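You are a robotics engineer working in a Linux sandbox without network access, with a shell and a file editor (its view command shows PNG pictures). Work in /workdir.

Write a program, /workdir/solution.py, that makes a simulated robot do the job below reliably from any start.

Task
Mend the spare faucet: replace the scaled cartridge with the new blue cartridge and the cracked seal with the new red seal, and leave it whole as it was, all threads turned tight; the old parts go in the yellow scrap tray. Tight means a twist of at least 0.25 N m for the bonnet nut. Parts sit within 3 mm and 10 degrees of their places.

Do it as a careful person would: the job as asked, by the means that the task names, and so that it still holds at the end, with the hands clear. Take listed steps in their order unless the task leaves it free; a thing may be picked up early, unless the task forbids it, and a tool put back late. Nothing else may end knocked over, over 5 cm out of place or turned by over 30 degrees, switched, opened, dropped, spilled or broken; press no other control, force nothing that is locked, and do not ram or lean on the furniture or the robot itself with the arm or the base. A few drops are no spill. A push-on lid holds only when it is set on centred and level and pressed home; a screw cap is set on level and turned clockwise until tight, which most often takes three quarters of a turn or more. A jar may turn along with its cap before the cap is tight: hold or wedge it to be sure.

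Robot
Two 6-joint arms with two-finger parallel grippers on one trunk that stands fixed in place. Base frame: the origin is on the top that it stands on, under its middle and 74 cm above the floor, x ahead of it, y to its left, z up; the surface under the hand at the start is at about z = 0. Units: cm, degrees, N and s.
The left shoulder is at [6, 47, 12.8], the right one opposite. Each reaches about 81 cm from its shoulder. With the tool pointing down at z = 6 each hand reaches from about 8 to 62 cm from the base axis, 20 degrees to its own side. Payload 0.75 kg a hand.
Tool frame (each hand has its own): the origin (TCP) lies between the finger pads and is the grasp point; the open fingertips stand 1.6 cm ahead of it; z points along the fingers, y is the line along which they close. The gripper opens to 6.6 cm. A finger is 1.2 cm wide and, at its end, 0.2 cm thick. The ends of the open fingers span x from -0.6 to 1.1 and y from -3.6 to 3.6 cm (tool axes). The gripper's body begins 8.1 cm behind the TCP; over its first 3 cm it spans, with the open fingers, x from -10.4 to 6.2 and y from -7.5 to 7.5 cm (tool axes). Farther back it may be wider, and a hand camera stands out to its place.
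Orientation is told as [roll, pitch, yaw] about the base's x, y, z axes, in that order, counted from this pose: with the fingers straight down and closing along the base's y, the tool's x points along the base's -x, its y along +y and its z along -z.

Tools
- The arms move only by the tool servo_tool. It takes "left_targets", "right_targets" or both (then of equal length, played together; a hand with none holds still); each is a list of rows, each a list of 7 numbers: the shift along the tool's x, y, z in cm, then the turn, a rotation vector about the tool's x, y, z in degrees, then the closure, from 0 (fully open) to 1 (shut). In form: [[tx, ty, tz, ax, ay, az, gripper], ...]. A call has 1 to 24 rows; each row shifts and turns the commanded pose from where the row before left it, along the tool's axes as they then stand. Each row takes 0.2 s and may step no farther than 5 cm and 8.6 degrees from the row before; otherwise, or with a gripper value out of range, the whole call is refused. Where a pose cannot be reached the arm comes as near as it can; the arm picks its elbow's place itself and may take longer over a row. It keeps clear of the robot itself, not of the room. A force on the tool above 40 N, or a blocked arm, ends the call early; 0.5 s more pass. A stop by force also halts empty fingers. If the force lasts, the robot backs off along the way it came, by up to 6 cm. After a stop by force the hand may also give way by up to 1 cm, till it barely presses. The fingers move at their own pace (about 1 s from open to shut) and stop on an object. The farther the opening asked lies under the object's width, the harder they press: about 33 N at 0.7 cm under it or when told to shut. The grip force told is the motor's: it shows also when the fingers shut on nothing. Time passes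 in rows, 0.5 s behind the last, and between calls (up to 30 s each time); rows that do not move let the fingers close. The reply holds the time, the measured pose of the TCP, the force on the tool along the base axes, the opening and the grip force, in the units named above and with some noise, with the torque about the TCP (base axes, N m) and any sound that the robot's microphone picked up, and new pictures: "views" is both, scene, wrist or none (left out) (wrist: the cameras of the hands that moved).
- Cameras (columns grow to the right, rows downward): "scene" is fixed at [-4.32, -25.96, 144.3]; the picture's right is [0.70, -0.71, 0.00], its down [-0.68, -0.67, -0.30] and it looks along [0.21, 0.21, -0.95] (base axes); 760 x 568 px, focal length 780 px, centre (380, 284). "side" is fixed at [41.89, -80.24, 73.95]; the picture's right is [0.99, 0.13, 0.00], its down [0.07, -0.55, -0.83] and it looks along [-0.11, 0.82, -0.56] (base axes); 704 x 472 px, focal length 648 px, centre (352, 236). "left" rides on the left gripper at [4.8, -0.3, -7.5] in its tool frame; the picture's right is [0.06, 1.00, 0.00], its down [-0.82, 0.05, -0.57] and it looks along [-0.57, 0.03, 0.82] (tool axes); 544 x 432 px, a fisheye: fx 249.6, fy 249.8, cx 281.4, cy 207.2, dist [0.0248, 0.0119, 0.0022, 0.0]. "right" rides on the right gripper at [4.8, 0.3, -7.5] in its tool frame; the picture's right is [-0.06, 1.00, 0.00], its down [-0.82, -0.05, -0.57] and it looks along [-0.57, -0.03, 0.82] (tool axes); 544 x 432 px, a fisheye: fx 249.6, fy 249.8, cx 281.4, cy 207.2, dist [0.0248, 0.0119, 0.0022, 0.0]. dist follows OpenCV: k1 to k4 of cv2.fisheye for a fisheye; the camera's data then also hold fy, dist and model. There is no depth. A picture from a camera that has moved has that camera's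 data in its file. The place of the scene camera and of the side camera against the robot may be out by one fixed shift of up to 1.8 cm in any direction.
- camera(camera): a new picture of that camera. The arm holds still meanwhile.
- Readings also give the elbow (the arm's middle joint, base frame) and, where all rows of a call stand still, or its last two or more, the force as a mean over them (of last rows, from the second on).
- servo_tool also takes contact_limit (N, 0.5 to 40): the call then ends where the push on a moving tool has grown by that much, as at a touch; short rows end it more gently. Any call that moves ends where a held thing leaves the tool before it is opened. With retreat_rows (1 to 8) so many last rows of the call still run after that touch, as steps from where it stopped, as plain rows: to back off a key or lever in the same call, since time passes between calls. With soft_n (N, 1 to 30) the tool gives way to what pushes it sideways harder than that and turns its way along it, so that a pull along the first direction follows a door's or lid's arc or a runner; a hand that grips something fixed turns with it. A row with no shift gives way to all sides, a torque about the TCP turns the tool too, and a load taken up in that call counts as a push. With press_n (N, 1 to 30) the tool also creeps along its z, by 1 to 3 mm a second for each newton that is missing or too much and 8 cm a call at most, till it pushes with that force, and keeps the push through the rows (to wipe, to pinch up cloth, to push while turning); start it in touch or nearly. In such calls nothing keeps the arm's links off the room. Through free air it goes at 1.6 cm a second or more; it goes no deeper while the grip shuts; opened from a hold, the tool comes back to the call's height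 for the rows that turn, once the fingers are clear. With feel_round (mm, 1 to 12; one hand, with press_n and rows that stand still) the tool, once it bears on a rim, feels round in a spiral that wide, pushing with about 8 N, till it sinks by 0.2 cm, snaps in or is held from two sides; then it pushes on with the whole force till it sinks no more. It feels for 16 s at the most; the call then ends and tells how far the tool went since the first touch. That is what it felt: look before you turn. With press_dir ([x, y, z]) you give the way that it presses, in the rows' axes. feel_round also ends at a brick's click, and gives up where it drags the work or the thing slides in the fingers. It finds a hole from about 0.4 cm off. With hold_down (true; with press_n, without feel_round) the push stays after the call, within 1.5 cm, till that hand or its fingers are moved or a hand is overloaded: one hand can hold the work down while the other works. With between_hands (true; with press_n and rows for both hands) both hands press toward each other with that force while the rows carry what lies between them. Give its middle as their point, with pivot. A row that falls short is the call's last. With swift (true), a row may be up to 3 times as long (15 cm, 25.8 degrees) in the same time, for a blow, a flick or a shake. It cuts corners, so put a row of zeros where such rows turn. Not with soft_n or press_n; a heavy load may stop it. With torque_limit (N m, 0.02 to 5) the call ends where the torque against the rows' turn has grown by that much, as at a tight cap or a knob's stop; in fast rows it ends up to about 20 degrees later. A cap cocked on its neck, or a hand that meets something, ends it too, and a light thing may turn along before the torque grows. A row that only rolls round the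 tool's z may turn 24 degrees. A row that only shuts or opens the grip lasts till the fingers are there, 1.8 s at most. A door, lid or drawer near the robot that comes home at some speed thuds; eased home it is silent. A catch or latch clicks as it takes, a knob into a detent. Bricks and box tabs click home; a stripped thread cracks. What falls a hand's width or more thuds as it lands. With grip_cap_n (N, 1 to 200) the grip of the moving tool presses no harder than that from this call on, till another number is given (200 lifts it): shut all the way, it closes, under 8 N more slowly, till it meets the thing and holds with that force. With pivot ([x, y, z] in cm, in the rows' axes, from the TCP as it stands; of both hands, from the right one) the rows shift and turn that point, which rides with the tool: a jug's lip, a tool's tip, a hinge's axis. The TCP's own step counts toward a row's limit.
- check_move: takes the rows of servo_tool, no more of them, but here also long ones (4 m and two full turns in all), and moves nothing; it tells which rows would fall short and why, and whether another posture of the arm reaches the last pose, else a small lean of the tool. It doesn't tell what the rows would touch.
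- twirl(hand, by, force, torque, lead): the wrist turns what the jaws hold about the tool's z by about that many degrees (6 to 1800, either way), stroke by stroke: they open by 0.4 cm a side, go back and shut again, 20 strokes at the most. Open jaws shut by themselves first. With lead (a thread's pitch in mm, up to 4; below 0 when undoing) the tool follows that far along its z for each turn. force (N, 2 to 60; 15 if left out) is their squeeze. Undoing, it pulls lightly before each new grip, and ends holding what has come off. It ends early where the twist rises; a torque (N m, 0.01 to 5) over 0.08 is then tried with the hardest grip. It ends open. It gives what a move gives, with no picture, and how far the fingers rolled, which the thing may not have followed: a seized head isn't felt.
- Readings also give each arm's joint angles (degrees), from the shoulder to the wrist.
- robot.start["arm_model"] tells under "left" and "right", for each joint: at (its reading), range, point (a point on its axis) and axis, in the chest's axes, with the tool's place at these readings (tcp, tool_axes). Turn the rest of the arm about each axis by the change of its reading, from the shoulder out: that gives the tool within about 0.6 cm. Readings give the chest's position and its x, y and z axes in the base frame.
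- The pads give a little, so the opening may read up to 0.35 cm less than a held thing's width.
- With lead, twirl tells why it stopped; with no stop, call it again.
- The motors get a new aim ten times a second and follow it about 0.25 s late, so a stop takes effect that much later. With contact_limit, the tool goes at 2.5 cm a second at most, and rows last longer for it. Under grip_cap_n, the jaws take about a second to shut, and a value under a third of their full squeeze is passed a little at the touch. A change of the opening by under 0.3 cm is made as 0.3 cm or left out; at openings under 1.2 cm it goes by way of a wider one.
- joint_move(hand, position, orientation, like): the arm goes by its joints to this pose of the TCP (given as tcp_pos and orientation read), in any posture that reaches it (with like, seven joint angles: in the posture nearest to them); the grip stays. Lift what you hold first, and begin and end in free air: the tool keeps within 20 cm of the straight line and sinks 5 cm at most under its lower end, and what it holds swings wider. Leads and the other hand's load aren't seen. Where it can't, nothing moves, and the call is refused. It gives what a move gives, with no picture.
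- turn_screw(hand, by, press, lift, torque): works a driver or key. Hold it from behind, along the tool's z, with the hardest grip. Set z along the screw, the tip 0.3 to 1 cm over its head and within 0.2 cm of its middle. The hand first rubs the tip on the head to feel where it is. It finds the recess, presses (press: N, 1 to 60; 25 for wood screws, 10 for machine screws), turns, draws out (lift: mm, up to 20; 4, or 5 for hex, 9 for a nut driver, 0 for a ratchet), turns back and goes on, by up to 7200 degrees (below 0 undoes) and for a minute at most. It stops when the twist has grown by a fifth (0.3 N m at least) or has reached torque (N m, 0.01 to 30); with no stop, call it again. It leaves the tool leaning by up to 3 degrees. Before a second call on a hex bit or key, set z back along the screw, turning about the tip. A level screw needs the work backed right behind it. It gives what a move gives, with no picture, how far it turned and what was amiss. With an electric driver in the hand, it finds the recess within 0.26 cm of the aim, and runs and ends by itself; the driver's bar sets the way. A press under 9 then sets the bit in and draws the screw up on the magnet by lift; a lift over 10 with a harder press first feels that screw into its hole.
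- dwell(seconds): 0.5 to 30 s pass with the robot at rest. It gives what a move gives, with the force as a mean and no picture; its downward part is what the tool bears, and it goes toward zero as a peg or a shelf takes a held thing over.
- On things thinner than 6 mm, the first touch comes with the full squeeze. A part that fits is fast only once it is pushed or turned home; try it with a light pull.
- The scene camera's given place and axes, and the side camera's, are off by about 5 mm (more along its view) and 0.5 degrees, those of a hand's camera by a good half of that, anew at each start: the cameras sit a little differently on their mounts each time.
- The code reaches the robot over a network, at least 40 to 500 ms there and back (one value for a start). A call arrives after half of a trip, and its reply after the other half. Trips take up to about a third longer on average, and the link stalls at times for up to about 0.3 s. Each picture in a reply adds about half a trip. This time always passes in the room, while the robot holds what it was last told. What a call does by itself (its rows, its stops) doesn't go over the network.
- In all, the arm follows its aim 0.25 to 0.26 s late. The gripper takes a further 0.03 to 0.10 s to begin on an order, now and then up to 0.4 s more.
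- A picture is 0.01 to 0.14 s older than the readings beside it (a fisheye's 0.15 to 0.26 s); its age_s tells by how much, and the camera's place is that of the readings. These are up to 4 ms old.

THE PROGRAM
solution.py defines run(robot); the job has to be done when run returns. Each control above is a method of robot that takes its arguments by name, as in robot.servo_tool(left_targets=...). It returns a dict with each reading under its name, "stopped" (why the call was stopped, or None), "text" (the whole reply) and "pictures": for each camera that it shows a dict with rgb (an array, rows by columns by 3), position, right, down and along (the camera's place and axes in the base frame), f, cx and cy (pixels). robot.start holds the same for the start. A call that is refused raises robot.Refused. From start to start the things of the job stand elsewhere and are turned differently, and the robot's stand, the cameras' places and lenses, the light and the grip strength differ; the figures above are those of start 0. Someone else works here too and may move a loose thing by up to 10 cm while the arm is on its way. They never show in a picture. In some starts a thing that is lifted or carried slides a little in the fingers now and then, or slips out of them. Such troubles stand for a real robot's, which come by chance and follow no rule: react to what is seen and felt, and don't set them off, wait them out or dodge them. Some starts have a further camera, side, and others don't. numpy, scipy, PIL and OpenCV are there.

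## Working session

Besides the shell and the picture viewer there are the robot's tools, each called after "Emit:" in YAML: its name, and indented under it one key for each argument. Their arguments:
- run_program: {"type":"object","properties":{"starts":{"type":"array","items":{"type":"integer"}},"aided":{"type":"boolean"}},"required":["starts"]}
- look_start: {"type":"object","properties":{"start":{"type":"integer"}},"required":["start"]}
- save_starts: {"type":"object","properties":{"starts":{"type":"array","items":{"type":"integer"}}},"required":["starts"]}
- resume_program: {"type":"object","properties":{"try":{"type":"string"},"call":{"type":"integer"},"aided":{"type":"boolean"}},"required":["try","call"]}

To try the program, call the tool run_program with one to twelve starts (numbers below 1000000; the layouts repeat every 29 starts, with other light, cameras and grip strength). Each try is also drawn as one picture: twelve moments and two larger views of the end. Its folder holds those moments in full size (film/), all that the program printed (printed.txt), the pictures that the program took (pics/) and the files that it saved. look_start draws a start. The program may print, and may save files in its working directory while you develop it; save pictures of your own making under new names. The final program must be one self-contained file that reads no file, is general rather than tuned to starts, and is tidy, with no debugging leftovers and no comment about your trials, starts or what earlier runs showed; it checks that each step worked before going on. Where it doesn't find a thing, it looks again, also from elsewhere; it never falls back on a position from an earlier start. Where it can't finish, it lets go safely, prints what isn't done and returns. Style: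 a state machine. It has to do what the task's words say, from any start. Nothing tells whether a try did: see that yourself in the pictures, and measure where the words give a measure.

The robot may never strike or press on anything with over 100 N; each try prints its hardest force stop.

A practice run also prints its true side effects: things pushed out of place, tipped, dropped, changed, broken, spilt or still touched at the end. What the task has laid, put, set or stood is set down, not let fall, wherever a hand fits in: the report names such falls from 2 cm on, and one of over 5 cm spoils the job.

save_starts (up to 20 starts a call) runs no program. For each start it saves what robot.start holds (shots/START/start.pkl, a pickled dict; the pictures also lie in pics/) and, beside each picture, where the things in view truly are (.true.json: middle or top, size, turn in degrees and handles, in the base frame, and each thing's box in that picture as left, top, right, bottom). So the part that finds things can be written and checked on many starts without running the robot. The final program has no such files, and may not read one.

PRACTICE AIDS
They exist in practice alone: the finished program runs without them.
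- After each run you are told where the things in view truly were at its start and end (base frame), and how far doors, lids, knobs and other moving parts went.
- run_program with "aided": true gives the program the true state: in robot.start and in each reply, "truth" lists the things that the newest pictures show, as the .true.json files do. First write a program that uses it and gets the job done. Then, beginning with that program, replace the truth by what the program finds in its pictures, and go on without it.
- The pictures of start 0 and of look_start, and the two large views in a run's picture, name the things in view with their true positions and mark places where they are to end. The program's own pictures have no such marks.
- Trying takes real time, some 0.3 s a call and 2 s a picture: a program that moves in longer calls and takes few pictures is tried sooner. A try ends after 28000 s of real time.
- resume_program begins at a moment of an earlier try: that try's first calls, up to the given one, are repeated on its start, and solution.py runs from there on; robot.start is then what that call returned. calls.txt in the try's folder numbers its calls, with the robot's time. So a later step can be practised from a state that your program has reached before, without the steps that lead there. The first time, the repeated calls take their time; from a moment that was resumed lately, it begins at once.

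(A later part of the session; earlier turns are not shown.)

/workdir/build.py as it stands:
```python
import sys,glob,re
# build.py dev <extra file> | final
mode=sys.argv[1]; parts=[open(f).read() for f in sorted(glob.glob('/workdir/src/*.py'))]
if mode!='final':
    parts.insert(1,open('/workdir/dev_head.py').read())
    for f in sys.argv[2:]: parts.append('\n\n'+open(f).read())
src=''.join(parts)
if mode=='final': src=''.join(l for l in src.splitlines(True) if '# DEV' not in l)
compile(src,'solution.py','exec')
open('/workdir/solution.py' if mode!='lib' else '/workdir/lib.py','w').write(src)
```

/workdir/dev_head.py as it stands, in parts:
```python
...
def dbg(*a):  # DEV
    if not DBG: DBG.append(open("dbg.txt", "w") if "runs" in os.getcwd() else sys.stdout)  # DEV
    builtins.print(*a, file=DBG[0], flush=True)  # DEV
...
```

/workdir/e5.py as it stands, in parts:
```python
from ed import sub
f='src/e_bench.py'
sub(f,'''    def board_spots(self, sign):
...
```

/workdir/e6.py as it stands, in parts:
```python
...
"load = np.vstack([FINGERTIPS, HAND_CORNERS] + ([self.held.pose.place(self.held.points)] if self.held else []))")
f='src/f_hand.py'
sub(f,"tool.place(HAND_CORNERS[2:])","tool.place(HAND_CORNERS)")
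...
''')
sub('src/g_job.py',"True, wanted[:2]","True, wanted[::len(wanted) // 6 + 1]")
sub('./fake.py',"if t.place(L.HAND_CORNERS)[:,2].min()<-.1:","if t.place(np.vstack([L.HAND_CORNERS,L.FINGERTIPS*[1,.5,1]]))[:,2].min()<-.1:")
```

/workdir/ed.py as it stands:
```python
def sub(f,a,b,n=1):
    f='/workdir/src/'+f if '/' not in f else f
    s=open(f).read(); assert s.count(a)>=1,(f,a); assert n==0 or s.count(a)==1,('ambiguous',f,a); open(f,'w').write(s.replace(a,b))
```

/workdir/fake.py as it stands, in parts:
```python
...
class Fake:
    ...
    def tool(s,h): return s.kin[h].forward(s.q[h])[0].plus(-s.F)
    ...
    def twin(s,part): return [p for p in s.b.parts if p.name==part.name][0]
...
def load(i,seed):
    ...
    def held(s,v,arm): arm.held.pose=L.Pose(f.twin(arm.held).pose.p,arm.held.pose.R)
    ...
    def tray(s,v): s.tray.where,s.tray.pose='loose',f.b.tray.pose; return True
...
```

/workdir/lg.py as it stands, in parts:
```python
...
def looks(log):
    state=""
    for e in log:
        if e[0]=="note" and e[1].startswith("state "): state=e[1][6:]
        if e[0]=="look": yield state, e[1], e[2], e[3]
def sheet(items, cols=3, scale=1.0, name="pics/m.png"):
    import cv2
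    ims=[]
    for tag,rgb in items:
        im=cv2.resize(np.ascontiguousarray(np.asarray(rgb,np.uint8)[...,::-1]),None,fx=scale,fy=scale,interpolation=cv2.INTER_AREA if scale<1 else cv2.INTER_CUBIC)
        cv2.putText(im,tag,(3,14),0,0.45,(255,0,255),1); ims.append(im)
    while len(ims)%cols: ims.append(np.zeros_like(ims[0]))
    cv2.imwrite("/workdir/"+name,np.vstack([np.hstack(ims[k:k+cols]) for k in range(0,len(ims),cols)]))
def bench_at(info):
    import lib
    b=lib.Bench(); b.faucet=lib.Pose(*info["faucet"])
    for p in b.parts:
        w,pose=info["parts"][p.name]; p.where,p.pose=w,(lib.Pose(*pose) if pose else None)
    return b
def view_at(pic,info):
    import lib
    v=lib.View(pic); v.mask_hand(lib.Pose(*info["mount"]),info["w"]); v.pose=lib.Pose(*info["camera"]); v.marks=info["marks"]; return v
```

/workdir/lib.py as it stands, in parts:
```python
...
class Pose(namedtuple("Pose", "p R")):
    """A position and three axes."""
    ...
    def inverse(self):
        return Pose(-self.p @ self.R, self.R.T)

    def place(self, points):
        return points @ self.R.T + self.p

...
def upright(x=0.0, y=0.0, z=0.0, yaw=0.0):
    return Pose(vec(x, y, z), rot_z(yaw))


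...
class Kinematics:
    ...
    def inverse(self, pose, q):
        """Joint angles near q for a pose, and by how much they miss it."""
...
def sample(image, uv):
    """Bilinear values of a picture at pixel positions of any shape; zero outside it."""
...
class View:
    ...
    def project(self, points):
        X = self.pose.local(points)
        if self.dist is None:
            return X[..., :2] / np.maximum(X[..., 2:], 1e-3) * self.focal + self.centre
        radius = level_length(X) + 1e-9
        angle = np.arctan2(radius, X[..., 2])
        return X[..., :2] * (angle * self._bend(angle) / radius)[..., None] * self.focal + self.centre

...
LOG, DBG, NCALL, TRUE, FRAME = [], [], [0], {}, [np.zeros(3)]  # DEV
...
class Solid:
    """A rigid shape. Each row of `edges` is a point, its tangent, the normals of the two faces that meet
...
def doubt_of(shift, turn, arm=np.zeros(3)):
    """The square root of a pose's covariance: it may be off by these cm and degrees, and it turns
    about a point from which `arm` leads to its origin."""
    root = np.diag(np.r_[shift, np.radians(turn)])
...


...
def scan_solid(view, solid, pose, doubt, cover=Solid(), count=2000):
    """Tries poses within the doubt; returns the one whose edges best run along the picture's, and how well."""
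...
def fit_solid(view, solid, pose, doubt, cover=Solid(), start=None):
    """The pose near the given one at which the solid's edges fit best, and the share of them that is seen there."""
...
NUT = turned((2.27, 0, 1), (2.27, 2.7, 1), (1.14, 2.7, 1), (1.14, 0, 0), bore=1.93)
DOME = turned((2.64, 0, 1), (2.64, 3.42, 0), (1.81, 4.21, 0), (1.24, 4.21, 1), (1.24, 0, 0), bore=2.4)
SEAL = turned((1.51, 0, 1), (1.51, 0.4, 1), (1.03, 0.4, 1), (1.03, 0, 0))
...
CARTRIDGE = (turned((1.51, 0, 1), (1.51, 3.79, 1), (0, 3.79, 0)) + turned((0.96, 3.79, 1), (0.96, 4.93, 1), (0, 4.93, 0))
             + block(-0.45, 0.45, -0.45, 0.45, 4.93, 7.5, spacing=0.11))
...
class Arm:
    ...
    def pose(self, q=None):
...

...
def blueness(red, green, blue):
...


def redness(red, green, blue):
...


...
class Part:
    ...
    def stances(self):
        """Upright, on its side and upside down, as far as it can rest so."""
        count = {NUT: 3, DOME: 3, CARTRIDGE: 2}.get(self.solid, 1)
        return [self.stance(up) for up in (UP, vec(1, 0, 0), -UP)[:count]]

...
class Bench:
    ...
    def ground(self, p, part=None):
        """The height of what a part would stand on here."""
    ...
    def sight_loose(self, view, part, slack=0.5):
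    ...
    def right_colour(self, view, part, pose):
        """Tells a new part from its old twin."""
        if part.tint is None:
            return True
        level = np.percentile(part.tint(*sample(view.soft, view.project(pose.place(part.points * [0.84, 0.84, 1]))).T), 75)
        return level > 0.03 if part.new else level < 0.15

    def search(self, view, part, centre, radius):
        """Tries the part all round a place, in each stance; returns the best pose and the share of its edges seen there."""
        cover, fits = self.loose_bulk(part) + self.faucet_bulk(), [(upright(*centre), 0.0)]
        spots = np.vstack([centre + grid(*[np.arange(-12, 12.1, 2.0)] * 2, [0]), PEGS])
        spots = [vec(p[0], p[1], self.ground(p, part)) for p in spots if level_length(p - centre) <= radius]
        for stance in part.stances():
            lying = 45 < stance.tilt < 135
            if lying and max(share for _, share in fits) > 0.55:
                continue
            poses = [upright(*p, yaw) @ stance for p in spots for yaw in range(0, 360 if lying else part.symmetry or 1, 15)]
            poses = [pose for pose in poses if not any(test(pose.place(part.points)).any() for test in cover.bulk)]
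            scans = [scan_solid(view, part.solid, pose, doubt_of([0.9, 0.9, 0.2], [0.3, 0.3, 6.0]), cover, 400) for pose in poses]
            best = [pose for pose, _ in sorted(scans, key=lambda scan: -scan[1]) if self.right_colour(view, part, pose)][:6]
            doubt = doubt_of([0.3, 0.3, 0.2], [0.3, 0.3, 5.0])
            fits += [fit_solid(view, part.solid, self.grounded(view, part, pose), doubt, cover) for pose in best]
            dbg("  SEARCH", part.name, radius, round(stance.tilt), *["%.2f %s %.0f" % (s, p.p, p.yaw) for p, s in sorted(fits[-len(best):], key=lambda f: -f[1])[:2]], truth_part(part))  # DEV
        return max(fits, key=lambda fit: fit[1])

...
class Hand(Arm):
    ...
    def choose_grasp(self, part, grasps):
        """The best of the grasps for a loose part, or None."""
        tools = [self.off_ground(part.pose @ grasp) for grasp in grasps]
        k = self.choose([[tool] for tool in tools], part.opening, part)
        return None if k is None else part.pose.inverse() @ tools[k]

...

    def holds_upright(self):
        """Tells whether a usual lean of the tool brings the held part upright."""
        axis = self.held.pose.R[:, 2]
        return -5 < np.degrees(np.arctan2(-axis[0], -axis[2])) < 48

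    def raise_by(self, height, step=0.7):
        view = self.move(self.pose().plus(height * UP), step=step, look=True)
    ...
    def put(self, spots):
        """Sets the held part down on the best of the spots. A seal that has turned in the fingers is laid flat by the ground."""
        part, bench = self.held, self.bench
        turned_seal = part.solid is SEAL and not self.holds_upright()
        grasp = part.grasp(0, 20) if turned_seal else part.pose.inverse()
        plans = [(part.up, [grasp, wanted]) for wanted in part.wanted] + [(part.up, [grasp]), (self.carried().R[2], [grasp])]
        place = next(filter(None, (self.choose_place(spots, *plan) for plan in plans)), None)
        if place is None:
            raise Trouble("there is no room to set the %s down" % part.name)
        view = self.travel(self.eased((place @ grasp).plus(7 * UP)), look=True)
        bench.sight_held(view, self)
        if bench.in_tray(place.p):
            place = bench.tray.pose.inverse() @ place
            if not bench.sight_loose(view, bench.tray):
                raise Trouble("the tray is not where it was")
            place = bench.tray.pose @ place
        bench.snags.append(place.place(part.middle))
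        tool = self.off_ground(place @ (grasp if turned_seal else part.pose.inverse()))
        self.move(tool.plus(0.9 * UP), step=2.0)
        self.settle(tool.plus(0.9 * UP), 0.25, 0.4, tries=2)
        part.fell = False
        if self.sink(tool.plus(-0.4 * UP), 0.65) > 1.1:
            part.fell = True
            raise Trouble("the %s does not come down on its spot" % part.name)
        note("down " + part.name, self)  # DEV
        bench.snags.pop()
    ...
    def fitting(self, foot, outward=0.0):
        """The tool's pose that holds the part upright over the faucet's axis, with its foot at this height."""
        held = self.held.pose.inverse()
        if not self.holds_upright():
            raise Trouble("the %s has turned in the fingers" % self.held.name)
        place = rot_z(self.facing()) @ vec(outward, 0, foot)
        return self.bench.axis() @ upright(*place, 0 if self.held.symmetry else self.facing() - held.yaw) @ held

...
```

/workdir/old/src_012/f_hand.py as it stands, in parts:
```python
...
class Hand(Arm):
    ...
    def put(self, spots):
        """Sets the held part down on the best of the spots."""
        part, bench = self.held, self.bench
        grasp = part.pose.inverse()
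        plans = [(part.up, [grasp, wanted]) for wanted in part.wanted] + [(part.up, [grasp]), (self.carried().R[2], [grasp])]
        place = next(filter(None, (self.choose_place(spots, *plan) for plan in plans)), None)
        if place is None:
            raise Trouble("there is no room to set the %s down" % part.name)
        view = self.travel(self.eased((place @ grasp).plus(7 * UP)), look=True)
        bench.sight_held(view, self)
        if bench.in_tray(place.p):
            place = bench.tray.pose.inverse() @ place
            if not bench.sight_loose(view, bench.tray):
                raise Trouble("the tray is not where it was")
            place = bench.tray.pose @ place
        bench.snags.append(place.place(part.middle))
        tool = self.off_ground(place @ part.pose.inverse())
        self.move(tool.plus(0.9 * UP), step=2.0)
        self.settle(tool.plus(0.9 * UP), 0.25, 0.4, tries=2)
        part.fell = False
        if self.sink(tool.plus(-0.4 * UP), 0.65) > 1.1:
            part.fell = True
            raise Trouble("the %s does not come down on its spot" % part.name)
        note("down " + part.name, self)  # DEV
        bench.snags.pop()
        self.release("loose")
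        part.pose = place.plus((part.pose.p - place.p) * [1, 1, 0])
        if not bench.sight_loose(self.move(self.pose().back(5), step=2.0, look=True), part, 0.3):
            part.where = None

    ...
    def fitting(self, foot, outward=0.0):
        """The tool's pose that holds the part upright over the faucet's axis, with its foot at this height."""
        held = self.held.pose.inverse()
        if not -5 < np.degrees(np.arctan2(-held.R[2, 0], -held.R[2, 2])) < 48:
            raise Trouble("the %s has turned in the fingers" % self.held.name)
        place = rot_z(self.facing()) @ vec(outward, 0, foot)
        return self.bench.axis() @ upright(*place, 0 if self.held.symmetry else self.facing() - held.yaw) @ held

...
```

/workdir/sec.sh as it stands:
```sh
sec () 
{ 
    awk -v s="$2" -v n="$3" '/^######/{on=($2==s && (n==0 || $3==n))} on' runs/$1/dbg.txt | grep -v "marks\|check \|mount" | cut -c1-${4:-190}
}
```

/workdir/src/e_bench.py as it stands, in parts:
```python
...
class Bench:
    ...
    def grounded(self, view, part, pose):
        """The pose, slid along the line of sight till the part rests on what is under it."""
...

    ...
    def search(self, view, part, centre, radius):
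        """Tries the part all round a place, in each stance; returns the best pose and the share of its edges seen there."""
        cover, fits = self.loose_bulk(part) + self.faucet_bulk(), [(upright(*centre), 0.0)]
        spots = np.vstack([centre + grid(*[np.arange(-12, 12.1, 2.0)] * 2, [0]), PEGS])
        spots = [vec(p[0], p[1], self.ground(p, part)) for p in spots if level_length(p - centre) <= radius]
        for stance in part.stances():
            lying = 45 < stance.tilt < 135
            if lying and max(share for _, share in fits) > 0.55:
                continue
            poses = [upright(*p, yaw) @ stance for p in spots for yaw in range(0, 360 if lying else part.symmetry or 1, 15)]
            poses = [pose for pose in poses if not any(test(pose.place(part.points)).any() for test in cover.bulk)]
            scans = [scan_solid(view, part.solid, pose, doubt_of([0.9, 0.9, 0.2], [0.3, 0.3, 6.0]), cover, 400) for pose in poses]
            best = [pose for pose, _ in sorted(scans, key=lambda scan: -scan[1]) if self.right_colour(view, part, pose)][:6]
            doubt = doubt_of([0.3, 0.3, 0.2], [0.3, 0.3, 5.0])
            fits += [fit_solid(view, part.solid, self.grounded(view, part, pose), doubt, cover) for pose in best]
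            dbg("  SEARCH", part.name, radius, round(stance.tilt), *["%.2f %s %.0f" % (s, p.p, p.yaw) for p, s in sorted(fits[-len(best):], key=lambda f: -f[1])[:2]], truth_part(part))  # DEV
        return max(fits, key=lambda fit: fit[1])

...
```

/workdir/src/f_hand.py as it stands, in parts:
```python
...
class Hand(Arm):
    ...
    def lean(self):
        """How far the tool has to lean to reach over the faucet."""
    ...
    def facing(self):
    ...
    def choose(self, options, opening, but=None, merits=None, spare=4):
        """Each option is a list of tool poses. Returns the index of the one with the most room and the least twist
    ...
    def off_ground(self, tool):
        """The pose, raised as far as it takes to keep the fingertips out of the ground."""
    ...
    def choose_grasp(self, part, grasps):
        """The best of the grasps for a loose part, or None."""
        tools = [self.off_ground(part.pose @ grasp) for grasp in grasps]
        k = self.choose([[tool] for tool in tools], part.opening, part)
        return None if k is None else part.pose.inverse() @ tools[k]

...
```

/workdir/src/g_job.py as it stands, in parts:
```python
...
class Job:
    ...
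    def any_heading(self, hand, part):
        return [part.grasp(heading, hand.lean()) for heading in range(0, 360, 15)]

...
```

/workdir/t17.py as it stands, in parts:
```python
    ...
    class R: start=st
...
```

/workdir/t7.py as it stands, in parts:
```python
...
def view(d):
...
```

```bash
cd /workdir && cat > e7.py <<'EOF'
from ed import sub
sub('f_hand.py','''        """Sets the held part down on the best of the spots. A seal that has turned in the fingers is laid flat by the ground."""
        part, bench = self.held, self.bench
        turned_seal = part.solid is SEAL and not self.holds_upright()
        grasp = part.grasp(0, 20) if turned_seal else part.pose.inverse()
''','''        """Sets the held part down on the best of the spots."""
        part, bench = self.held, self.bench
        grasp = part.pose.inverse()
''')
sub('f_hand.py','(grasp if turned_seal else part.pose.inverse())','part.pose.inverse()')
sub('f_hand.py','''    def holds_upright(self):
        """Tells whether a usual lean of the tool brings the held part upright."""
        axis = self.held.pose.R[:, 2]
        return -5 < np.degrees(np.arctan2(-axis[0], -axis[2])) < 48

''','')
sub('f_hand.py','if not self.holds_upright():','if not -5 < np.degrees(np.arctan2(-held.R[2, 0], -held.R[2, 2])) < 48:')
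sub('e_bench.py','{NUT: 3, DOME: 3, CARTRIDGE: 2}','{NUT: 3, DOME: 3, CARTRIDGE: 2, SEAL: 2}')
sub('e_bench.py','''        """Tells a new part from its old twin."""
        if part.tint is None:
            return True
        level = np.percentile(part.tint(*sample(view.soft, view.project(pose.place(part.points * [0.84, 0.84, 1]))).T), 75)
        return level > 0.03 if part.new else level < 0.15
''','''        """Tells the new parts from the old ones that are as wide."""
        colours = sample(view.soft, view.project(pose.place(part.points * [0.84, 0.84, 1]))).T
        if part.new:
            return np.percentile(part.tint(*colours), 75) > 0.03
        return part.tint is None or np.percentile(np.maximum(redness(*colours), blueness(*colours)), 75) < 0.15
''')
sub('e_bench.py','''            poses = [pose for pose in poses if not any(test(pose.place(part.points)).any() for test in cover.bulk)]
            scans = [scan_solid(view, part.solid, pose, doubt_of([0.9, 0.9, 0.2], [0.3, 0.3, 6.0]), cover, 400) for pose in poses]
            best = [pose for pose, _ in sorted(scans, key=lambda scan: -scan[1]) if self.right_colour(view, part, pose)][:6]
''','''            doubt = doubt_of([0.9, 0.9, 0.2], [0.3, 0.3, 6.0])
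            scans = [scan_solid(view, part.solid, pose, doubt, cover, 400) for pose in poses if free(pose)]
            best = [pose for pose, _ in sorted(scans, key=lambda scan: -scan[1]) if free(pose) and self.right_colour(view, part, pose)][:6]
''')
sub('e_bench.py','''        for stance in part.stances():
''','''
        def free(pose):
            return not any(test(pose.place(part.points)).any() for test in cover.bulk)

        for stance in part.stances():
''')
EOF
python3 e7.py; python3 build.py lib; OMP_NUM_THREADS=1 python3 t17.py | awk '{printf "%s %s %s | ", $1,$(NF-6),$(NF-1)} END{print ""}'; cat > t20.py <<'EOF'
import lib, lg, numpy as np, sys, io, time
from lib import *
st,log=lg.load('014_start41')
L=[x for x in lg.looks(log) if x[0]=='scrap_seal' and x[3]['n']>120]
def one(k):
    state,side,pic,info=L[k]; lib.DBG[:]=[io.StringIO()]
    v=lg.view_at(pic,info); b=lg.bench_at(info); tool=v.pose@Pose(*info['mount']).inverse()
    c=tool.p+tool.R[:,2]*(tool.p[2]-2)/-tool.R[2,2]; r=3 if tool.p[2]<14 else 12; t=time.process_time()
    b.search(v,b.old_seal,c*[1,1,0],r)
    return '%d %s %s r%d cpu %.1f '%(info['n'],side[0],c[:2].round(),r,time.process_time()-t)+' || '.join(l[23:].split(' T')[0][:40] for l in lib.DBG[0].getvalue().splitlines())
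if __name__=='__main__':
    from multiprocessing import Pool
    for r in Pool(2).imap(one,list(range(0,19))): print(r)
EOF
OMP_NUM_THREADS=1 python3 t20.py
```

```text
0 s2.4 0.96 | 1 0.99 0.98 | 2 0.95 1.01 | 3 0.94 0.93 | 4 1.00 0.92 | 5 0.94 0.98 | 6 s8.5 0.95 | 7 0.93 0.92 | 8 0.95 0.95 | 9 0.99 1.01 | 10 0.91 0.93 | 11 1.00 0.98 | 12 0.97 0.98 | 13 0.94 0.93 | 14 0.95 0.94 | 15 s3.7 1.07 | 16 1.00 0.90 | 17 0.94 0.91 | 18 0.94 0.97 | 19 0.93 0.98 | 20 0.93 0.91 | 21 0.99 1.05 | 22 0.98 0.91 | 23 1.00 0.94 | 24 0.98 0.96 | 25 0.94 0.92 | 26 0.93 0.93 | 27 0.98 0.89 | 28 0.97 0.89 | 33 0.99 1.00 | 41 0.99 0.98 | 42 0.95 0.93 | 47 0.96 0.98 | 100 0.99 0.93 | 101 0.99 1.00 | 102 s6.3 0.96 | 103 1.00 0.89 | 104 0.95 0.94 | 105 0.98 0.94 | 106 0.95 0.97 | 107 1.00 0.97 | 108 0.95 0.93 | 109 0.91 0.94 | 110 0.99 0.95 | 111 0.98 0.98 | 112 0.99 0.94 | 113 0.94 0.95 | 114 0.98 0.95 | 115 0.95 0.91 | 
123 l [ 9. 22.] r3 cpu 0.5  0 0.28 [ 4.64 25.46  1.23] -1 0.18 [12. ||  90 0.77 [ 8.49 23.21  2.76] -242 0.77 [
125 l [ 9. 23.] r12 cpu 4.8 2 0 0.31 [21.29 18.41 -0.  ] -4 0.31 [21 || 2 90 0.84 [ 3.67 19.1   2.39] 0 0.83 [ 3
127 l [11. 11.] r3 cpu 0.2  0 0.20 [12.79 15.24  0.86] 1 0.16 [ 6.9 ||  90 0.34 [10.88 13.87  2.33] -91 0.34 [ 
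129 l [ 9. 23.] r12 cpu 4.9 2 0 0.35 [ 4.77 25.42  1.23] 1 0.35 [ 4. || 2 90 0.57 [ 2.91 18.8   2.38] -180 0.52 
131 l [ 5. 25.] r3 cpu 0.5  0 0.30 [ 9.06 22.94  1.23] -2 0.29 [ 9. ||  90 0.82 [ 8.42 23.2   2.74] -243 0.81 [
133 l [ 0. 18.] r12 cpu 4.0 2 0 0.20 [ 7.49 24.97  1.24] 2 0.19 [ 7. || 2 90 0.53 [-3.65 16.02  2.38] 10 0.50 [-
135 l [-14.  20.] r12 cpu 4.3 2 0 0.29 [-4.21 14.26  0.88] 3 0.29 [-10 || 2 90 0.49 [-5.83 29.15  1.5 ] -269 0.48 
137 l [-4. 34.] r12 cpu 4.8 2 0 0.34 [-10.19  28.01   0.89] -6 0.33  || 2 90 0.72 [-12.88  39.75   1.51] 0 0.67 
139 l [-9. 28.] r3 cpu 0.3  0 0.24 [-7.59 26.75  0.91] -7 0.19 [-10 ||  90 0.30 [-7.36 28.82  1.52] -93 0.29 [-
141 l [-14.   1.] r12 cpu 4.4 2 0 0.31 [-6.75 -2.11  3.72] -7 0.30 [-8 || 2 90 0.65 [-11.2  -10.88   1.52] 0 0.56 
143 l [8. 0.] r12 cpu 4.1 2 0 0.20 [0.85 8.81 0.87] 1 0.14 [18.48  || 2 90 0.39 [3.89 7.13 5.18] -90 0.38 [3.8
145 l [ -0. -17.] r12 cpu 4.8 2 0 0.15 [  2.96 -15.57   0.89] 3 0.12 [ || 2 90 0.30 [-11.58 -23.91   2.32] -179 0.
148 r [  0. -17.] r12 cpu 4.9 2 0 0.17 [ 5.44 -6.23  3.65] 0 0.17 [ 5. || 2 90 0.39 [ -4.79 -22.15   2.37] -220 0.
150 r [  0. -30.] r3 cpu 0.5  0 0.14 [ -4.28 -33.68   0.01] -5 0.13 [ ||  90 0.22 [ -4.78 -31.75   1.48] -218 0.2
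152 r [-14. -21.] r12 cpu 4.6 2 0 0.32 [ -9.93 -27.56   0.88] -3 0.31  || 2 90 0.64 [-11.04 -24.85   2.38] -0 0.58
154 r [-10. -27.] r3 cpu 0.5  0 0.27 [-10.17 -28.03   0.87] 4 0.26 [- ||  90 0.52 [-11.21 -24.56   1.57] -1 0.46 
156 r [ -4. -34.] r12 cpu 0.3 2 0 0.57 [ -9.66 -34.76   0.  ] -1 0.55 
158 r [-10. -35.] r3 cpu 0.4  0 0.47 [ -9.82 -35.01  -0.02] 6 0.47 [  ||  90 0.56 [-11.54 -32.79   1.51] -200 0.5
160 r [ -9. -34.] r3 cpu 0.4  0 0.32 [-10.57 -35.5   -0.04] -5 0.16 [ ||  90 0.40 [ -7.67 -29.89   1.51] -88 0.37
```

```bash
cd /workdir && cat > t21.py <<'EOF'
import lib, lg, numpy as np, sys, io, time, glob
from lib import *
st,log=lg.load('014_start41')
L={x[3]['n']:x for x in lg.looks(log)}
lg.sheet([(str(n),np.asarray(L[n][2]['rgb'])[:300,100:460]) for n in (123,131,156,158)],cols=4)
for f in sorted(glob.glob('runs/01[014]_*/log.pkl')):
    run=f.split('/')[1]; st,log=lg.load(run); out=run
    for state,side,pic,info in [x for x in lg.looks(log) if x[0]=='check'][:2]:
        v=lg.view_at(pic,info); b=lg.bench_at(info)
        for part in (b.old_seal,b.old_cartridge):
            if part.where!='loose': continue
            lib.DBG[:]=[io.StringIO()]; ok=b.sight_loose(v,part)
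            c=sample(v.soft,v.project(part.pose.place(part.points*[.84,.84,1]))); ch=np.ptp(c,axis=1)/(c.max(1)+30)
            if ok: out+=' | %s %s'%(part.name[:4],np.percentile(ch,[25,50]))
    if len(out)>14: print(out)
EOF
python3 t21.py
```

```text
010_start11 | crac [0.24 0.25] | scal [0.36 0.38] | crac [0.25 0.25] | scal [0.37 0.4 ]
010_start13 | crac [0.14 0.15] | scal [0.29 0.31] | crac [0.15 0.16] | scal [0.29 0.33]
010_start15 | crac [0.2 0.2] | scal [0.32 0.35] | crac [0.19 0.19] | scal [0.34 0.36]
010_start2 | crac [0.21 0.22] | scal [0.34 0.36] | crac [0.24 0.25] | scal [0.35 0.37]
010_start21 | crac [0.18 0.19] | scal [0.3  0.32] | crac [0.21 0.21] | scal [0.3  0.33]
010_start28 | crac [0.2  0.21] | scal [0.33 0.37] | crac [0.2  0.21] | scal [0.35 0.38]
010_start4 | crac [0.21 0.22] | scal [0.35 0.37] | crac [0.21 0.21] | scal [0.33 0.36]
010_start9 | crac [0.17 0.19] | scal [0.31 0.33] | crac [0.19 0.21] | scal [0.32 0.36]
011_start2 | crac [0.2  0.21] | scal [0.34 0.36] | crac [0.24 0.25] | scal [0.34 0.37]
011_start52 | crac [0.09 0.11] | scal [0.2  0.22] | crac [0.13 0.17] | scal [0.22 0.25]
011_start55 | crac [0.1  0.11] | scal [0.24 0.27] | crac [0.12 0.14] | scal [0.26 0.29]
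011_start8 | crac [0.25 0.26] | scal [0.38 0.4 ] | crac [0.24 0.25] | scal [0.37 0.39]
011_start9 | crac [0.17 0.18] | scal [0.3  0.31] | crac [0.21 0.22] | scal [0.31 0.34]
014_start32 | crac [0.13 0.13] | scal [0.23 0.25] | crac [0.14 0.17] | scal [0.25 0.27]
014_start36 | crac [0.21 0.22] | scal [0.31 0.32] | crac [0.23 0.25] | scal [0.34 0.36]
014_start39 | crac [0.15 0.17] | scal [0.28 0.32] | crac [0.14 0.15] | scal [0.3  0.34]
014_start43 | crac [0.16 0.16] | scal [0.28 0.29] | crac [0.21 0.23] | scal [0.31 0.34]
014_start48 | crac [0.17 0.18] | scal [0.3  0.33] | crac [0.18 0.19] | scal [0.31 0.34]
014_start50 | crac [0.15 0.15] | scal [0.28 0.31] | crac [0.18 0.19] | scal [0.29 0.32]
014_start53 | crac [0.23 0.24] | scal [0.3  0.32] | crac [0.26 0.3 ] | scal [0.34 0.38]
014_start56 | crac [0.18 0.18] | scal [0.27 0.28] | crac [0.23 0.27] | scal [0.31 0.35]
```

View /workdir/pics/m.png

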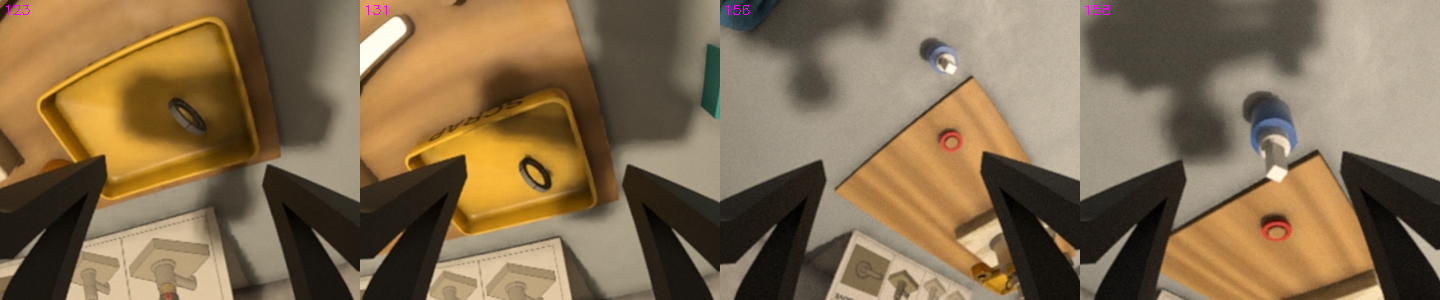

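```bash
cd /workdir && python3 - <<'EOF'
import glob,re,collections,numpy as np
d=collections.defaultdict(list)
for f in glob.glob('runs/01[014]_*/dbg.txt'):
    for l in open(f):
        m=re.match(r'  SEARCH ([a-z ]+) 3 (\d+) ([\d.]+) \[([^\]]+)\].*T \[([^\]]+)\]',l)
        if m:
            p,t=(np.array(m[k].split(),float) for k in (4,5))
            d['S '+m[1]+' '+m[2]+(' true' if np.hypot(*(p-t)[:2])<0.9 and m[2]=='0' else ' other')].append(float(m[3]))
        m=re.match(r'  loose ([a-z ]+) ([\d.]+) \[([^\]]+)\].*T \[([^\]]+)\]',l)
        if m:
            p,t=(np.array(m[k].split(),float) for k in (3,4))
            if np.hypot(*(p-t)[:2])<0.9: d['L '+m[1]].append(float(m[2]))
for k in sorted(d): print(k,len(d[k]),np.percentile(d[k],[0,5,25,50,95,100]).round(2))
EOF
```

```text
L bonnet nut 90 [0.43 0.48 0.53 0.57 0.68 0.73]
L cracked seal 51 [0.46 0.51 0.63 0.79 0.86 0.87]
L dome 91 [0.5  0.64 0.72 0.77 0.85 0.87]
L lever 87 [0.42 0.47 0.56 0.61 0.69 0.73]
L new cartridge 183 [0.5  0.55 0.67 0.72 0.82 0.87]
L new seal 112 [0.2  0.67 0.73 0.76 0.88 0.9 ]
L scaled cartridge 55 [0.48 0.53 0.59 0.64 0.78 0.8 ]
L tray 109 [0.46 0.51 0.62 0.66 0.8  0.85]
S cracked seal 0 other 29 [0.14 0.17 0.23 0.28 0.36 0.41]
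S cracked seal 0 true 10 [0.   0.   0.   0.   0.79 0.85]
S dome 0 other 1 [0.12 0.12 0.12 0.12 0.12 0.12]
S dome 0 true 1 [0.63 0.63 0.63 0.63 0.63 0.63]
S dome 180 other 2 [0.12 0.13 0.17 0.22 0.3  0.31]
S dome 90 other 1 [0.16 0.16 0.16 0.16 0.16 0.16]
S lever 11 other 83 [0.   0.   0.26 0.31 0.49 0.58]
S new cartridge 0 other 18 [0.   0.   0.04 0.16 0.26 0.26]
S new cartridge 0 true 37 [0.38 0.47 0.67 0.72 0.8  0.85]
S new cartridge 90 other 21 [0.   0.   0.21 0.43 0.69 0.73]
S new seal 0 other 15 [0.   0.   0.   0.   0.12 0.39]
S new seal 0 true 57 [0.   0.   0.72 0.75 0.84 0.85]
```

```bash
cd /workdir && cat > e7.py <<'EOF'
from ed import sub
sub('e_bench.py','''        """Tells the new parts from the old ones that are as wide."""
        colours = sample(view.soft, view.project(pose.place(part.points * [0.84, 0.84, 1]))).T
        if part.new:
            return np.percentile(part.tint(*colours), 75) > 0.03
        return part.tint is None or np.percentile(np.maximum(redness(*colours), blueness(*colours)), 75) < 0.15
''','''        """Tells a new part from its old twin, and the grey seal from the edges of wood and tray."""
        if part.tint is None:
            return True
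        colours = sample(view.soft, view.project(pose.place(part.points * [0.84, 0.84, 1]))).T
        if part is self.old_seal and np.median(np.ptp(colours, axis=0) / (colours.max(0) + 30)) > 0.36:
            return False
        level = np.percentile(part.tint(*colours), 75)
        return level > 0.03 if part.new else level < 0.15
''')
sub('e_bench.py','''            fits += [fit_solid(view, part.solid, self.grounded(view, part, pose), doubt, cover) for pose in best]
''','''            for pose in best:
                pose, share = fit_solid(view, part.solid, self.grounded(view, part, pose), doubt, cover)
                fits.append((pose, share - 0.08 * (1 + lying) * (part is self.old_seal)))
''')
sub('e_bench.py','''        """Tries the part all round a place, in each stance; returns the best pose and the share of its edges seen there."""''',
'''        """Tries the part all round a place, in each stance; returns the best pose and the share of its edges seen there,
        less a margin for the grey seal, which any shadow or edge may mimic."""''')
sub('f_hand.py','''        """The best of the grasps for a loose part, or None."""
        tools = [self.off_ground(part.pose @ grasp) for grasp in grasps]
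        k = self.choose([[tool] for tool in tools], part.opening, part)
''','''        """The best of the grasps for a loose part, the first one if there is little between them, or None."""
        tools = [self.off_ground(part.pose @ grasp) for grasp in grasps]
        k = self.choose([[tool] for tool in tools], part.opening, part, 0.5 * (np.arange(len(tools)) == 0))
''')
sub('g_job.py','''        return [part.grasp(heading, hand.lean()) for heading in range(0, 360, 15)]''','''        """Grasps for a round part; the first one brings it back turned as it was."""
        return [part.grasp(hand.facing() + turn, hand.lean()) for turn in range(0, 360, 15)]''')
EOF
python3 e7.py; python3 build.py lib; OMP_NUM_THREADS=1 python3 t20.py
```

```text
123 l [ 9. 22.] r3 cpu 0.4  0 0.00 [ 9.27 22.49  0.  ] 0  ||  90 0.61 [ 8.48 23.22  2.79] -242 0.51 [
125 l [ 9. 23.] r12 cpu 4.5 2 0 0.23 [21.29 18.41 -0.  ] -4 0.23 [21 || 2 90 0.18 [ 3.76 29.34  1.51] -265 0.15 
127 l [11. 11.] r3 cpu 0.2  0 0.00 [11.08 11.31  0.  ] 0  ||  90 0.04 [15.97  9.49  2.42] 33 0.04 [15
129 l [ 9. 23.] r12 cpu 4.7 2 0 0.23 [21.   20.16  0.05] -0 0.22 [21 || 2 90 0.45 [21.61 21.26  1.51] -94 0.44 [
131 l [ 5. 25.] r3 cpu 0.4  0 0.00 [ 4.99 24.93  0.  ] 0  ||  90 0.00 [ 4.99 24.93  0.  ] 0 
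133 l [ 0. 18.] r12 cpu 3.7 2 0 0.11 [-12.99  18.41   0.01] -1 0.11  || 2 90 0.36 [-3.57 15.44  2.38] 11 0.35 [-
135 l [-14.  20.] r12 cpu 4.0 2 0 0.21 [-4.21 14.26  0.88] 3 0.16 [-4. || 2 90 0.33 [-5.83 29.15  1.5 ] -269 0.32 
137 l [-4. 34.] r12 cpu 4.4 2 0 0.05 [-7.11 35.18  0.01] 2 0.04 [-7. || 2 90 0.58 [-12.88  38.56   1.52] 0 0.56 
139 l [-9. 28.] r3 cpu 0.3  0 0.00 [-8.91 27.99  0.  ] 0  ||  90 0.13 [-7.45 28.85  1.57] -93 0.12 [-
141 l [-14.   1.] r12 cpu 4.5 2 0 0.23 [-6.75 -2.11  3.72] -7 0.22 [-8 || 2 90 0.40 [-11.61 -11.35   1.51] -180 0.
143 l [8. 0.] r12 cpu 3.8 2 0 0.12 [0.85 8.81 0.87] 1 0.06 [18.48  || 2 90 0.23 [3.89 7.13 5.18] -90 0.22 [4.6
145 l [ -0. -17.] r12 cpu 5.2 2 0 0.07 [-13.08 -16.55  -0.02] -0 -0.03 || 2 90 0.14 [-11.58 -23.91   2.32] -179 0.
148 r [  0. -17.] r12 cpu 4.8 2 0 0.26 [  0.35 -30.49   0.01] -7 0.09  || 2 90 -0.16 [-2.88 -3.41  5.18] -9 -0.16 
150 r [  0. -30.] r3 cpu 0.6  0 0.07 [  3.03 -32.63   0.01] -3 0.06 [ ||  90 0.06 [ -4.78 -31.75   1.48] -218 0.0
152 r [-14. -21.] r12 cpu 4.8 2 0 0.10 [-25.9  -10.75   0.07] 4 0.08 [ || 2 90 0.42 [-11.42 -24.94   1.51] -180 0.
154 r [-10. -27.] r3 cpu 0.4  0 0.00 [ -9.82 -27.16   0.  ] 0  ||  90 0.21 [-11.62 -27.25   1.49] -181 0.1
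156 r [ -4. -34.] r12 cpu 4.9 2 0 0.49 [ -9.66 -34.76   0.  ] -1 0.47  || 2 90 0.46 [-11.7  -25.83   1.51] -179 0.
158 r [-10. -35.] r3 cpu 0.5  0 0.39 [ -9.81 -35.    -0.01] -1 0.39 [ ||  90 0.39 [-11.61 -32.99   1.53] -199 0.3
160 r [ -9. -34.] r3 cpu 0.5  0 0.29 [-10.5  -35.44   0.03] 0 0.25 [- ||  90 0.24 [ -7.67 -29.89   1.51] -88 0.21
```

```bash
cd /workdir && cat > e7.py <<'EOF'
from ed import sub
sub('e_bench.py','np.median(np.ptp(colours, axis=0) / (colours.max(0) + 30)) > 0.36','np.percentile(np.ptp(colours, axis=0) / (colours.max(0) + 30), 20) > 0.33')
EOF
python3 e7.py; python3 build.py lib; OMP_NUM_THREADS=1 python3 t20.py | head -8
```

```text
123 l [ 9. 22.] r3 cpu 0.4  0 0.00 [ 9.27 22.49  0.  ] 0  ||  90 0.61 [ 8.49 23.21  2.76] -242 0.61 [
125 l [ 9. 23.] r12 cpu 4.5 2 0 0.23 [21.29 18.41 -0.  ] -4 0.23 [21 || 2 90 0.27 [ 3.84 28.91  1.51] -86 0.18 [
127 l [11. 11.] r3 cpu 0.2  0 0.00 [11.08 11.31  0.  ] 0  ||  90 0.04 [15.97  9.49  2.42] 33 0.04 [15
129 l [ 9. 23.] r12 cpu 4.5 2 0 0.23 [21.   20.16  0.05] -0 0.22 [21 || 2 90 0.45 [21.61 21.26  1.51] -94 0.44 [
131 l [ 5. 25.] r3 cpu 0.4  0 0.00 [ 4.99 24.93  0.  ] 0  ||  90 0.64 [ 8.43 23.21  2.73] -241 0.59 [
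133 l [ 0. 18.] r12 cpu 3.7 2 0 0.11 [-12.99  18.41   0.01] -1 0.11  || 2 90 0.36 [-3.57 15.44  2.38] 11 0.35 [-
135 l [-14.  20.] r12 cpu 4.1 2 0 0.21 [-4.21 14.26  0.88] 3 0.16 [-4. || 2 90 0.33 [-5.83 29.15  1.5 ] -269 0.32 
137 l [-4. 34.] r12 cpu 4.4 2 0 0.26 [-10.18  28.04   0.89] -2 0.05  || 2 90 0.58 [-12.88  38.56   1.52] 0 0.56 
```

```bash
cd /workdir && cat > t22.py <<'EOF'
import lib, lg, numpy as np, sys, io, time
from lib import *
lib.DBG[:]=[io.StringIO()]
st,log=lg.load('014_start41')
L={x[3]['n']:x for x in lg.looks(log)}
for n in (125,129,133,143):
    state,side,pic,info=L[n]; v=lg.view_at(pic,info); b=lg.bench_at(info); part=b.old_seal
    pose=upright(8.6,23,1.27,120)@part.stances()[1]
    p,s=scan_solid(v,SEAL,pose,doubt_of([.9,.9,.2],[.3,.3,6]),Solid(),400); p2,sh=fit_solid(v,SEAL,b.grounded(v,part,p),doubt_of([0.3, 0.3, 0.2], [0.3, 0.3, 5.0]))
    c=sample(v.soft,v.project(p.place(part.points*[.84,.84,1]))).T
    print(n,p.p,round(s,2),round(sh,2),b.right_colour(v,part,p),np.percentile(np.ptp(c,axis=0)/(c.max(0)+30),[5,20,50]),np.percentile(c.max(0),[5,20,50]))
EOF
python3 t22.py
```

```text
125 [ 8.47 23.18  2.76] 0.71 0.81 False [0.34 0.35 0.42] [69.6  78.46 91.04]
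129 [ 8.5  23.17  2.71] 0.51 0.63 True [0.26 0.27 0.37] [48.74 52.32 58.56]
133 [ 8.59 23.16  2.78] 0.56 0.77 False [0.34 0.35 0.45] [63.27 74.1  92.1 ]
143 [ 8.5  23.17  2.78] 0.0 0.0 True [0. 0. 0.] [0. 0. 0.]
```

```bash
cd /workdir && sed -i 's/+ 30), 20) > 0.33/+ 30), 20) > 0.42/' src/e_bench.py; . ./sec.sh; for r in $(ls -d runs/014_* | xargs -n1 basename); do echo "== $r $(sec $r fit_seal 0 210 | grep "== hooked\|== lowered\|seal red" | sed 's/ t [0-9].*//; s/== //' | tr '\n' ' ') | pressed: $(grep -c '== pressed' runs/$r/dbg.txt) tamps: $(grep '== tamped' runs/$r/dbg.txt | awk '{printf "%s ", $3}') reach $(grep -c '== reached' runs/$r/dbg.txt) stops $(grep '== stop\|== tight\|== not tight' runs/$r/dbg.txt | awk '{printf "%s:%s ", $2, $NF}')"; done | sed 's/  */ /g'; grep -h "  foot" runs/014_*/dbg.txt | sed 's/  foot //' | sort -k3 | tr '\n' ' ' | sed 's/  */ /g'
```

```text
== 014_start32 hooked [ 0.22 0.33 13.5 ] lowered [-0.16 -0.3 13.13] seal red [0.24 0.5 0.5 0.52] T [ 0. 0.1 12.3] -161/0 | pressed: 0 tamps: dome lever reach 6 stops stop:-0.43 tight:-0.01 
== 014_start33 hooked [-0.02 0.48 13.47] lowered [-0.25 -0.24 13.36] seal red [0.44 0.47 0.48 0.49] T [ 0. 0.2 12.3] -168/26 | pressed: 0 tamps: reach 4 stops stop:-0.48 tight:-0.14 
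== 014_start36 hooked [ 0.22 0.16 13.42] lowered [-0.13 -0.31 13.17] seal red [0.24 0.49 0.5 0.51] T [ 0. 0.4 12.3] -156/0 | pressed: 2 tamps: dome reach 4 stops stop:-0.63 tight:-0.09 
== 014_start39 hooked [ 0. 0.25 13.39] lowered [-0.3 -0.33 12.97] seal red [0.37 0.5 0.51 0.52] T [ 0. 0.1 12.3] -159/0 | pressed: 0 tamps: dome lever reach 5 stops stop:-0.59 tight:-0.01 
== 014_start41 | pressed: 0 tamps: reach 5 stops 
== 014_start42 hooked [ 0.39 0.37 13.51] lowered [-0.15 -0.39 13.35] seal red [0.27 0.48 0.49 0.51] T [ 0.1 0.1 12.3] -167/0 | pressed: 0 tamps: dome reach 4 stops stop:-0.31 tight:-0.11 
== 014_start43 hooked [ 0.15 0.28 13.49] lowered [-0.2 -0.3 13.14] seal red [0.28 0.49 0.51 0.51] T [ 0. 0.1 12.3] -162/0 | pressed: 0 tamps: dome lever reach 4 stops stop:-0.32 tight:-0.04 
== 014_start47 hooked [ 0.12 0.2 13.48] lowered [-0.24 -0.3 13.17] seal red [0.27 0.47 0.48 0.49] T [ 0.1 0.2 12.3] -164/0 | pressed: 4 tamps: dome reach 4 stops stop:-0.38 tight:-0.03 
== 014_start48 hooked [ 0.2 0.49 13.54] lowered [-0.19 -0.28 13.29] seal red [0.43 0.46 0.47 0.5 ] T [ 0. 0. 12.2] -158/21 | pressed: 2 tamps: dome reach 4 stops stop:-0.28 tight:-0.09 
== 014_start50 hooked [ 0.14 0.23 13.39] lowered [-0.2 -0.26 13.16] seal red [0.37 0.47 0.49 0.5 ] T [ 0.1 0.1 12.3] -154/0 | pressed: 2 tamps: dome lever reach 6 stops stop:-0.41 tight:-0.13 
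== 014_start53 hooked [ 0.03 0.31 13.4 ] lowered [-0.27 -0.23 13.21] seal red [0.42 0.46 0.47 0.49] T [ 0. 0.1 12.2] -167/23 | pressed: 0 tamps: dome lever reach 4 stops stop:-0.48 tight:-0.14 
== 014_start56 hooked [ 0.11 0.44 13.55] lowered [-0.22 -0.34 13.41] seal red [0.44 0.48 0.49 0.51] T [ 0. 0. 12.1] -158/26 | pressed: 0 tamps: dome dome lever reach 5 stops stop:-0.52 tight:-0.09 
[ 0. 0.05 10.95] [ 0. 0.05 10.96] [ 0.2 0.16 16.33] [-0.01 0. 10.03] [-0.03 0. 10.12] [-0.03 0. 10.93] [ 0.22 0.01 14.84] [ 0.11 0.02 14.82] [ 0.24 0.04 14.7 ] [ 0.12 0.04 14.96] [ 0.32 0.31 16.29] [-0.01 -0.1 15.83] [-0.02 0.03 8.5 ] [-0.05 -0.04 8.53] [-0.02 -0.04 9.23] [ 0.09 -0. 14.74] [ 0.13 -0.01 14.64] [ 0.13 -0.01 15.74] [ 0.01 -0.02 8.54] [ 0.01 -0.02 10.02] [ 0.01 -0.02 10.07] [ 0.15 -0.02 15.79] [ 0.02 -0.03 8.47] [ 0.01 -0.03 10.04] [ 0.11 -0.04 14.77] [ 0.05 -0.04 14.85] [ 0.08 -0.08 14.65] [ 0.08 -0.17 15.85] [-0.02 -0.03 10.02] [-0.04 0.02 10.03] [-0.07 0.07 10.05] [-0. -0.01 10.08] [-0. -0.02 10.13] [-0.02 0.03 10.92] [-0.03 0.02 10.94] [-0.04 0.02 10.94] [-0.04 0.03 10.94] [-0.05 0.04 10.94] [-0.02 0.01 10.95] [-0.04 0.01 10.95] [-0.05 0.03 10.95] [0.02 0.13 8.48] [0.05 0.14 8.49] [0.07 0.09 8.49] [0.07 0.12 8.49] [0.08 0.15 8.49] [0.1 0.15 8.49] [0.06 0.04 8.62] [0.04 0.04 9.08] [0.15 0.19 9.08] [0.13 0.15 9.12] [0.11 0.07 9.15] [0.09 0.13 9.16] 
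```

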